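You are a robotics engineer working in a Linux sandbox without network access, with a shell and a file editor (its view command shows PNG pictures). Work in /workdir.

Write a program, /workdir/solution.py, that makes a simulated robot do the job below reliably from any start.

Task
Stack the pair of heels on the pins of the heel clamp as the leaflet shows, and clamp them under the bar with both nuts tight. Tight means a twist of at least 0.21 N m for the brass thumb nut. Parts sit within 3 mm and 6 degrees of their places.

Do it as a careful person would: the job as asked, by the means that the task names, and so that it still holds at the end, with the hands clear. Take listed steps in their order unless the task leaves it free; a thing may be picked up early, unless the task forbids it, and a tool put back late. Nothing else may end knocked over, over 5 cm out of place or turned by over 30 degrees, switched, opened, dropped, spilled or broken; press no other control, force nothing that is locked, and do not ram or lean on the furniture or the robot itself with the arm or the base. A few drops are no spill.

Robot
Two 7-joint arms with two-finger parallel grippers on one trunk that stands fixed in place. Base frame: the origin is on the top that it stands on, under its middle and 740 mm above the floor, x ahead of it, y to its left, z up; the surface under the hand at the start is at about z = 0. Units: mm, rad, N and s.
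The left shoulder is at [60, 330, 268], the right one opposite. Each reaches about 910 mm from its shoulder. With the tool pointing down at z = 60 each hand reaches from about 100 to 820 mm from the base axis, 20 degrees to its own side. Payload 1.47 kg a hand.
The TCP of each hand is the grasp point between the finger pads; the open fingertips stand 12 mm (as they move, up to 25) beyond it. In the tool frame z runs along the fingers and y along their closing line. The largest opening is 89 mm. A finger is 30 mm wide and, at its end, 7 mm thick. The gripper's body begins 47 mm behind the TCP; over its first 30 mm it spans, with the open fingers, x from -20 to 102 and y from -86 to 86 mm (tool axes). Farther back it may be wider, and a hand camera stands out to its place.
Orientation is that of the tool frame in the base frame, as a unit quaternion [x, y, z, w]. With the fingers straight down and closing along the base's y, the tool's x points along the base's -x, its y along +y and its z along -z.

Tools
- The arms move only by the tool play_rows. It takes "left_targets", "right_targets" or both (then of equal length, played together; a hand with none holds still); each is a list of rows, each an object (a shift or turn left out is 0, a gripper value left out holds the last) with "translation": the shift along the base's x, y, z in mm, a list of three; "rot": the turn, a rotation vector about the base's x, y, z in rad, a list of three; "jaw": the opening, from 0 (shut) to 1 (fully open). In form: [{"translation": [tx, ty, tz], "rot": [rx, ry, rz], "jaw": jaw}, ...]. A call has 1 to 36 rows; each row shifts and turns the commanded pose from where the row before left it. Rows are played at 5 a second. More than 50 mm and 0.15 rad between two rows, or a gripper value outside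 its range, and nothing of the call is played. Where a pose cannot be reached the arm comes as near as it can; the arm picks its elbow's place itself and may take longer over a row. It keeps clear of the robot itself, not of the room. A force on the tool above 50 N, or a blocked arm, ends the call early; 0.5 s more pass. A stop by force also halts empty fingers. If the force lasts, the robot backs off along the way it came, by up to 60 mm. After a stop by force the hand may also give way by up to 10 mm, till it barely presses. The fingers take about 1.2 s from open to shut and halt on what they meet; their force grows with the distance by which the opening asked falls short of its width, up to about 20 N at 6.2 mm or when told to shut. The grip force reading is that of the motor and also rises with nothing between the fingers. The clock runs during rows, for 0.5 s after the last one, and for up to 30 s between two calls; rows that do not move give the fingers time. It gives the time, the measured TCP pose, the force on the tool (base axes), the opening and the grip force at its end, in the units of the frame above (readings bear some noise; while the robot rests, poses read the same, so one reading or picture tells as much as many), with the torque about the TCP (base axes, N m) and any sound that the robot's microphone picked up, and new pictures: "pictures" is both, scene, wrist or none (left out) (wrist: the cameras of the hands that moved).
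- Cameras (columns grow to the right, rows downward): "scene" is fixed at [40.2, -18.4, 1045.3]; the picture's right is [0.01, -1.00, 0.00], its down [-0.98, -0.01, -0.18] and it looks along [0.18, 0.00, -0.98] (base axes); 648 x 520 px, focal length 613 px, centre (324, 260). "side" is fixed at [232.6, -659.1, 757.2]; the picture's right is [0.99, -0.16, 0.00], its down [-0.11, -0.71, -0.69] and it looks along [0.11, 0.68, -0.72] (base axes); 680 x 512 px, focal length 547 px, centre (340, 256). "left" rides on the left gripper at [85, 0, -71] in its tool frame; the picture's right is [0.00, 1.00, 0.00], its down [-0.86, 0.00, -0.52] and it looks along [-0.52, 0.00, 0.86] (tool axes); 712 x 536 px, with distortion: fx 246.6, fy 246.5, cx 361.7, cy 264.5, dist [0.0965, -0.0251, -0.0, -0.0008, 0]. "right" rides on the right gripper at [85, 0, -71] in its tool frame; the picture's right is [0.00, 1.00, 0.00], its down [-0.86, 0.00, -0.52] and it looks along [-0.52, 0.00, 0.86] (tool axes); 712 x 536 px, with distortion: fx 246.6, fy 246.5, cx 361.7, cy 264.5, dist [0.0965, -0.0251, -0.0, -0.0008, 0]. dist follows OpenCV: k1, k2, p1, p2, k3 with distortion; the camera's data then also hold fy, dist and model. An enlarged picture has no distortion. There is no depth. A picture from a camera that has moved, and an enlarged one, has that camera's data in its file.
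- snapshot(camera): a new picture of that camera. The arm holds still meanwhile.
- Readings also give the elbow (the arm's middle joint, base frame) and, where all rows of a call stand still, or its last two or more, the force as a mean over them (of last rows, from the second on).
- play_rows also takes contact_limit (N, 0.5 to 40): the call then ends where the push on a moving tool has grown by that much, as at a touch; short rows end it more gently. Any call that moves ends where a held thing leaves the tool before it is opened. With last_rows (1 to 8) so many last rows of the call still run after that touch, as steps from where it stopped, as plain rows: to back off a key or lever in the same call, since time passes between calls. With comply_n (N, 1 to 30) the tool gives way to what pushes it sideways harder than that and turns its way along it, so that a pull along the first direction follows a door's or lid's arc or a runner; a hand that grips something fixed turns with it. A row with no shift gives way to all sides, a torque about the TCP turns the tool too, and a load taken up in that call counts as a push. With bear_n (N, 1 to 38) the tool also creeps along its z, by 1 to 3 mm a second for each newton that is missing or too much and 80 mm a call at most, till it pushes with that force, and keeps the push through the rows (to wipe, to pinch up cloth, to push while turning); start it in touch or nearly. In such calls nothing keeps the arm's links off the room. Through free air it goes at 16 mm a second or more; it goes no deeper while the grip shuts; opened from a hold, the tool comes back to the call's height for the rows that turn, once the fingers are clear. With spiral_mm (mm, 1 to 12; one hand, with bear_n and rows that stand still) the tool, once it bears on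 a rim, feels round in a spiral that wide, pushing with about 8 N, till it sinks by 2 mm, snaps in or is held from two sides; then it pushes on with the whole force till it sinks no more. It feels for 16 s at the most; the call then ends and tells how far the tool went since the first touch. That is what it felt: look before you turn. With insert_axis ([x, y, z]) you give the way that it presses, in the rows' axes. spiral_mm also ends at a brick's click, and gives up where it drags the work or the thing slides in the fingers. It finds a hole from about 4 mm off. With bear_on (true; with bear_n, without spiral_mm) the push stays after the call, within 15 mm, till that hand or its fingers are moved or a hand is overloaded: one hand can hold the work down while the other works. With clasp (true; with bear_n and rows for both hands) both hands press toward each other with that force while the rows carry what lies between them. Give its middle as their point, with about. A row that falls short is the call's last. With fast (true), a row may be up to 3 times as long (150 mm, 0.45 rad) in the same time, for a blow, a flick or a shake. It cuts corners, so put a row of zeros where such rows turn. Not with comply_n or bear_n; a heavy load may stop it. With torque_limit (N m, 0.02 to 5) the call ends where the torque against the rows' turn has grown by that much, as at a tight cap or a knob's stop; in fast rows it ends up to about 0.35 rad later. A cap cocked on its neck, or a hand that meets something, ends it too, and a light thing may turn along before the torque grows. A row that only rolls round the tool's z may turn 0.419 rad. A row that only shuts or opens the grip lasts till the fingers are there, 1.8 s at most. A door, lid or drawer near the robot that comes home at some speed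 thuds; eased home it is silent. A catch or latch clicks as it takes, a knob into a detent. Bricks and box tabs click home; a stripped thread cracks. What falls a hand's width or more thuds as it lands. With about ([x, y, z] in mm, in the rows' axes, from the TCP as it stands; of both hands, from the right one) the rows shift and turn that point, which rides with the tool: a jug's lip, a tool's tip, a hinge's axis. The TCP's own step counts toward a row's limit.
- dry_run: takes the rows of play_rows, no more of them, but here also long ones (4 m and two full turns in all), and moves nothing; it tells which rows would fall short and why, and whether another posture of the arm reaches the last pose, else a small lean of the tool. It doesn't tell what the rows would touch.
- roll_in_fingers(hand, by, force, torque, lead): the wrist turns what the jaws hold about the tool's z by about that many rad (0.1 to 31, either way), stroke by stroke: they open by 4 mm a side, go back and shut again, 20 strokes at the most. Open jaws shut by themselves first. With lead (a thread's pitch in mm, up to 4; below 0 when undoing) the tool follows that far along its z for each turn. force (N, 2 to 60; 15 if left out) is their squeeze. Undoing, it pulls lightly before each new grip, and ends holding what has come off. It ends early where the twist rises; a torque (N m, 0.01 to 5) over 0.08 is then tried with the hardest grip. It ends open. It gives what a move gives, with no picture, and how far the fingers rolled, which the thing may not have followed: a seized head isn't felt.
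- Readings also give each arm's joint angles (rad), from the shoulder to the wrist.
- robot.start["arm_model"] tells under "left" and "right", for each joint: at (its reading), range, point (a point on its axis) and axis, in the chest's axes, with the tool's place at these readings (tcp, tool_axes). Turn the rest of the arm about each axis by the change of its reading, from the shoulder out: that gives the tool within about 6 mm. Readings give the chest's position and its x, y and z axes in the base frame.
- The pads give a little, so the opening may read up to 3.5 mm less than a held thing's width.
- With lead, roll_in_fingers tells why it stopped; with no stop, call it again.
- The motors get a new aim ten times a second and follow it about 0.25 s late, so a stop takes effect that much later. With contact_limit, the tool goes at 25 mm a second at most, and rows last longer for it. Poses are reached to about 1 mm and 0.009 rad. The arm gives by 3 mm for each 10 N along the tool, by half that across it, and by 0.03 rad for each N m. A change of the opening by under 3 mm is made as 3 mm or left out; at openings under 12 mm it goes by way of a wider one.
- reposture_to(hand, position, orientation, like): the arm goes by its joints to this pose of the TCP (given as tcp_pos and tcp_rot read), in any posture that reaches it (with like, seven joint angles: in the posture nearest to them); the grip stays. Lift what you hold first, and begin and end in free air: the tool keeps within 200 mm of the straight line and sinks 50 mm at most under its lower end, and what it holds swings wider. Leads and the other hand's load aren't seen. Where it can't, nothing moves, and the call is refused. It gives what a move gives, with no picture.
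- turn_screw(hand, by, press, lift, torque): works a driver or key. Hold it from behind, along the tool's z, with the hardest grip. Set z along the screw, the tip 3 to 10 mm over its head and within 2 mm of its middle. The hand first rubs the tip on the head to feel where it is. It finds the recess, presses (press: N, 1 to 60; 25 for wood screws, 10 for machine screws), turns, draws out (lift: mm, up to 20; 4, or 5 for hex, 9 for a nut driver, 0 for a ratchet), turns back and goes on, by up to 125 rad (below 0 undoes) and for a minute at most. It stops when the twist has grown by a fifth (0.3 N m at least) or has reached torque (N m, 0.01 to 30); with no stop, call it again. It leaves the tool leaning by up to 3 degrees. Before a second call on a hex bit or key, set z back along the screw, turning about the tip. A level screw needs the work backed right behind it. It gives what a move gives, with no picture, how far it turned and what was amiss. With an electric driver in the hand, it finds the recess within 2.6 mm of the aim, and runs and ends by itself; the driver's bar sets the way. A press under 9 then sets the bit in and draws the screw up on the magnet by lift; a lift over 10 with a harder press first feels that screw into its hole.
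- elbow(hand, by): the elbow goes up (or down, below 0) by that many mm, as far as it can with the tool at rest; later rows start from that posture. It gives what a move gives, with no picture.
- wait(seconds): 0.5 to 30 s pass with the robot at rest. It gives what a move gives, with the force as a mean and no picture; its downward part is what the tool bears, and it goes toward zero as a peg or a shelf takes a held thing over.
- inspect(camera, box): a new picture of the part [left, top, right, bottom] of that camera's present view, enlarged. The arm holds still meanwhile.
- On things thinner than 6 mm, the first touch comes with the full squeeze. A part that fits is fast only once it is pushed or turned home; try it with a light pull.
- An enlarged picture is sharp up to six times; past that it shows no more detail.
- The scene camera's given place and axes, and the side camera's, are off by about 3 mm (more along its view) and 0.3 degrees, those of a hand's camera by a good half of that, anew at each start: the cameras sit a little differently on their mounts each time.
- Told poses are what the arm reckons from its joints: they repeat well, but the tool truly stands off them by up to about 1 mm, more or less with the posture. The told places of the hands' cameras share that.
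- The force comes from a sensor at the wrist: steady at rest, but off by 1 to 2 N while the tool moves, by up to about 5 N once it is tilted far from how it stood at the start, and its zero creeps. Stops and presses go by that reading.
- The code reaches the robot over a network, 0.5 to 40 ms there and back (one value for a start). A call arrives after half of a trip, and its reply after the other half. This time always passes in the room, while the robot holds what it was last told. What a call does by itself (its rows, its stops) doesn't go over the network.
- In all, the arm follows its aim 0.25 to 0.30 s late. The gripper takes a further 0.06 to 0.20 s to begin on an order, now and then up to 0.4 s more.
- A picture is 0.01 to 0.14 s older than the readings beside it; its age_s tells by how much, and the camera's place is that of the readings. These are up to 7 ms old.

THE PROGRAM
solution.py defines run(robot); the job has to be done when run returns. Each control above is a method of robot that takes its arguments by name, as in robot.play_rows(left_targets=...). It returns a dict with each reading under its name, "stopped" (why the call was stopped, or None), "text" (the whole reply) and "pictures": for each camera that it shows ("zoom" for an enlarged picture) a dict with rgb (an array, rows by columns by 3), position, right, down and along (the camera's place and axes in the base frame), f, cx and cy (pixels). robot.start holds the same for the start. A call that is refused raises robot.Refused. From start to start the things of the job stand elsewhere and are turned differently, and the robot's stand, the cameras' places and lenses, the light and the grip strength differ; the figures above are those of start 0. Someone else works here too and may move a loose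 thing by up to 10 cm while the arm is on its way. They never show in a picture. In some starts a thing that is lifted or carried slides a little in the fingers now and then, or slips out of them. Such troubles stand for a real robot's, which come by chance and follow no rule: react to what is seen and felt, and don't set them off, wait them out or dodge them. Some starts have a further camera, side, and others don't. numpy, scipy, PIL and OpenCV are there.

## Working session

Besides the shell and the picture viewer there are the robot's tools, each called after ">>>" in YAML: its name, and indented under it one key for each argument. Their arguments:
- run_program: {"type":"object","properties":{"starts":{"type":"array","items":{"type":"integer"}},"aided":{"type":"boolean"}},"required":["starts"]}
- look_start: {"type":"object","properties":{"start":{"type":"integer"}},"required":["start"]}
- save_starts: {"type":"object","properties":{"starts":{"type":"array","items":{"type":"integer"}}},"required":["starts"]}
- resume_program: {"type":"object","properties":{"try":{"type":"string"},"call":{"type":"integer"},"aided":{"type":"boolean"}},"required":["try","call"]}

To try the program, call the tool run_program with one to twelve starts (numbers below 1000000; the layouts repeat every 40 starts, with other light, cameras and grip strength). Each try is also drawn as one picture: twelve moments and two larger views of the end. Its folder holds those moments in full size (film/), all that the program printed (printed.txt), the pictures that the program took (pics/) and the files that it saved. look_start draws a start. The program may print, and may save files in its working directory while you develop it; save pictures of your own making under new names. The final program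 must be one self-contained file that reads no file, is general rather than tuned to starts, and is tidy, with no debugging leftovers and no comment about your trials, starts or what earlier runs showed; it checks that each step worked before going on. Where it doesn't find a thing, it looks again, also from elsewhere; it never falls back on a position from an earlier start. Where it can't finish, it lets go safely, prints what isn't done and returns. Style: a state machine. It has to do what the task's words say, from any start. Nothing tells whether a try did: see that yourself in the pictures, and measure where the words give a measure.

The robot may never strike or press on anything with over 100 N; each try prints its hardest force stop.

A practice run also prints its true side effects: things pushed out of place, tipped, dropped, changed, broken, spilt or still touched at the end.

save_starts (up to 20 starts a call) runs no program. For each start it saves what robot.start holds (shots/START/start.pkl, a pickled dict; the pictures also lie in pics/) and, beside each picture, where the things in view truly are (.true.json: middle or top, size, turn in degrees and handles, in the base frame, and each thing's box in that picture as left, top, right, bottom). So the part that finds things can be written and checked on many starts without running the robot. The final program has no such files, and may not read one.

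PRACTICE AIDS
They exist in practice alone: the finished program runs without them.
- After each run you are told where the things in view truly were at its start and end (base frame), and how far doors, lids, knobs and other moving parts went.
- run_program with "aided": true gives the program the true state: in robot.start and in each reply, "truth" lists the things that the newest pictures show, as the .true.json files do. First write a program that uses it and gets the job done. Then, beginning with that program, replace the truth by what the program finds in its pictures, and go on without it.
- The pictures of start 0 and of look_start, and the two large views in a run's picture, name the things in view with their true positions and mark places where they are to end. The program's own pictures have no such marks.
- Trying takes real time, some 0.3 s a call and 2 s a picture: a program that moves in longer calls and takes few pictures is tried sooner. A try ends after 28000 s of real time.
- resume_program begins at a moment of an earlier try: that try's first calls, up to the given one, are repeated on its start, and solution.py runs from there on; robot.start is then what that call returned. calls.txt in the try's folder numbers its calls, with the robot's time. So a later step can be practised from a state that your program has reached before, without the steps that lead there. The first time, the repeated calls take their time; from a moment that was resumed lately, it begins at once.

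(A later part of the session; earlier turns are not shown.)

View /workdir/view/a.png

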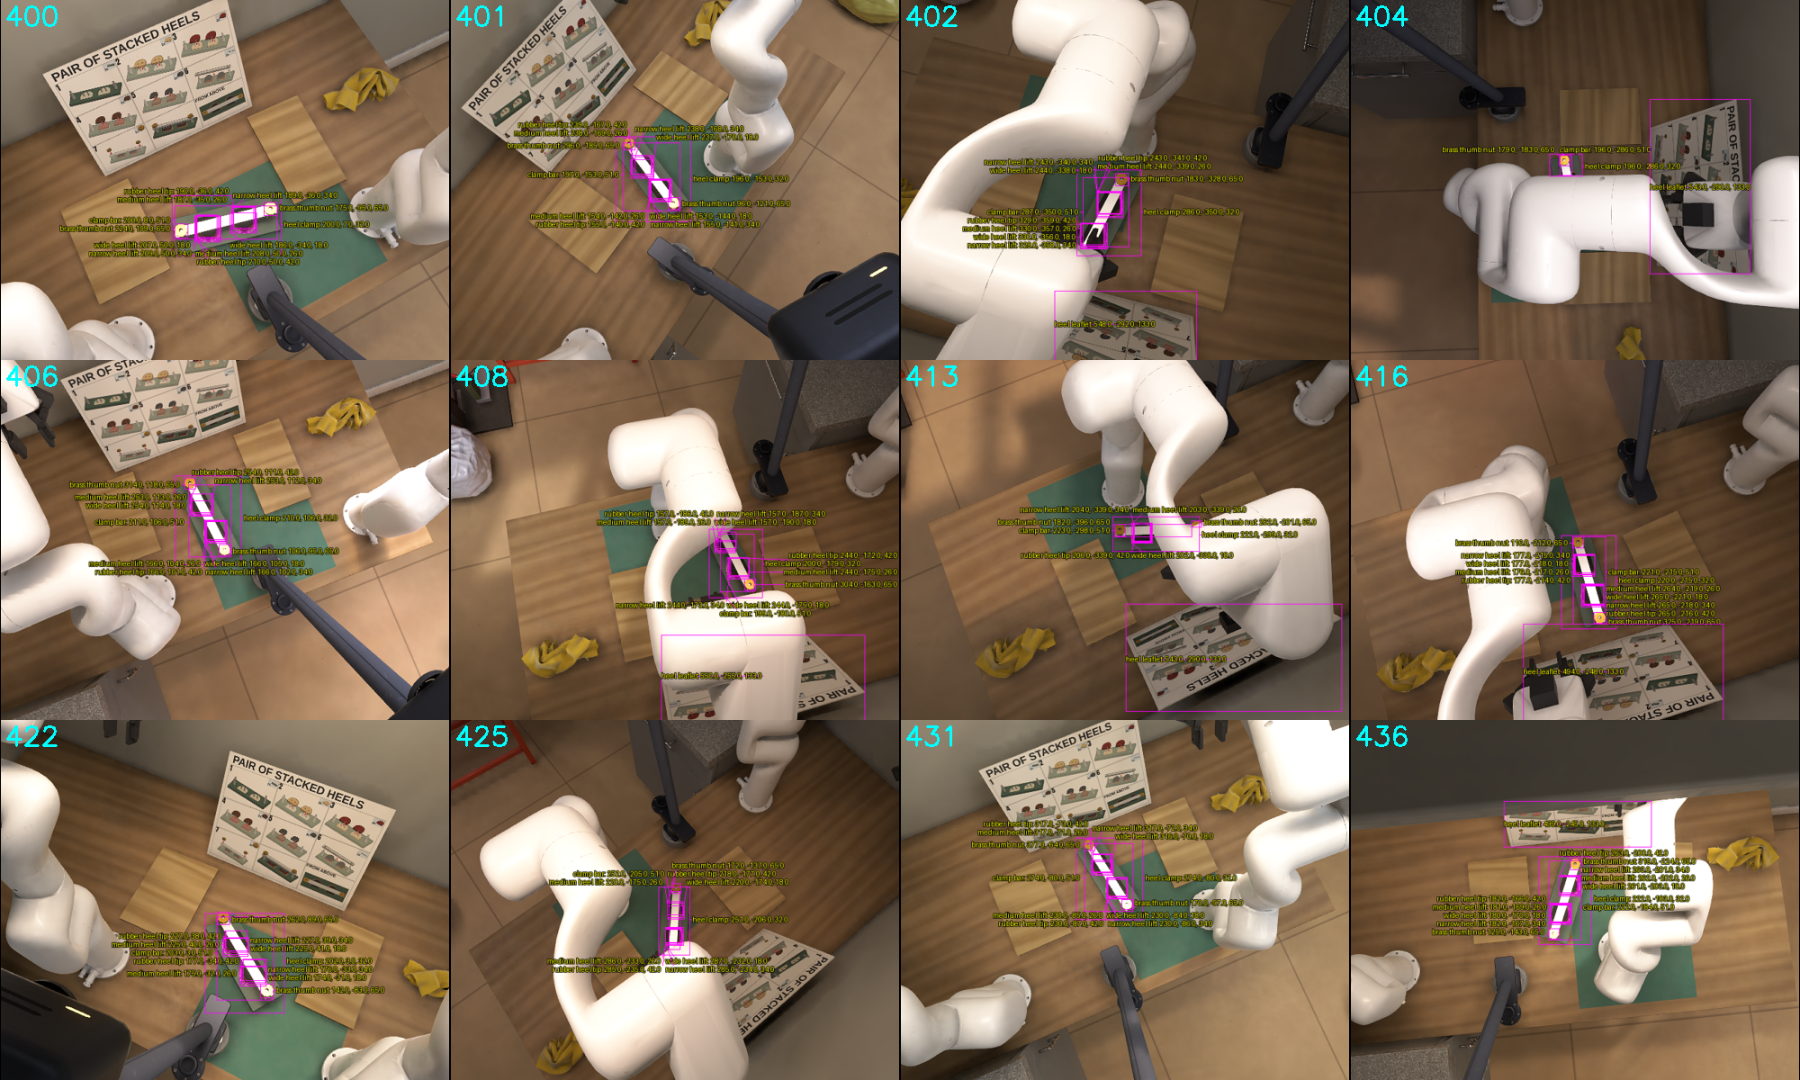

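```bash
cd /workdir && cmp solution.py /tmp/solution_038.py && echo IDENTICAL; python3 -c "import ast;ast.parse(open('solution.py').read());print('parses')"; wc -l solution.py; grep -nE "open\(|pickle|truth|np\.load|imread|imwrite|\.save\(" solution.py | head
```

```text
IDENTICAL
parses
2310 solution.py
```

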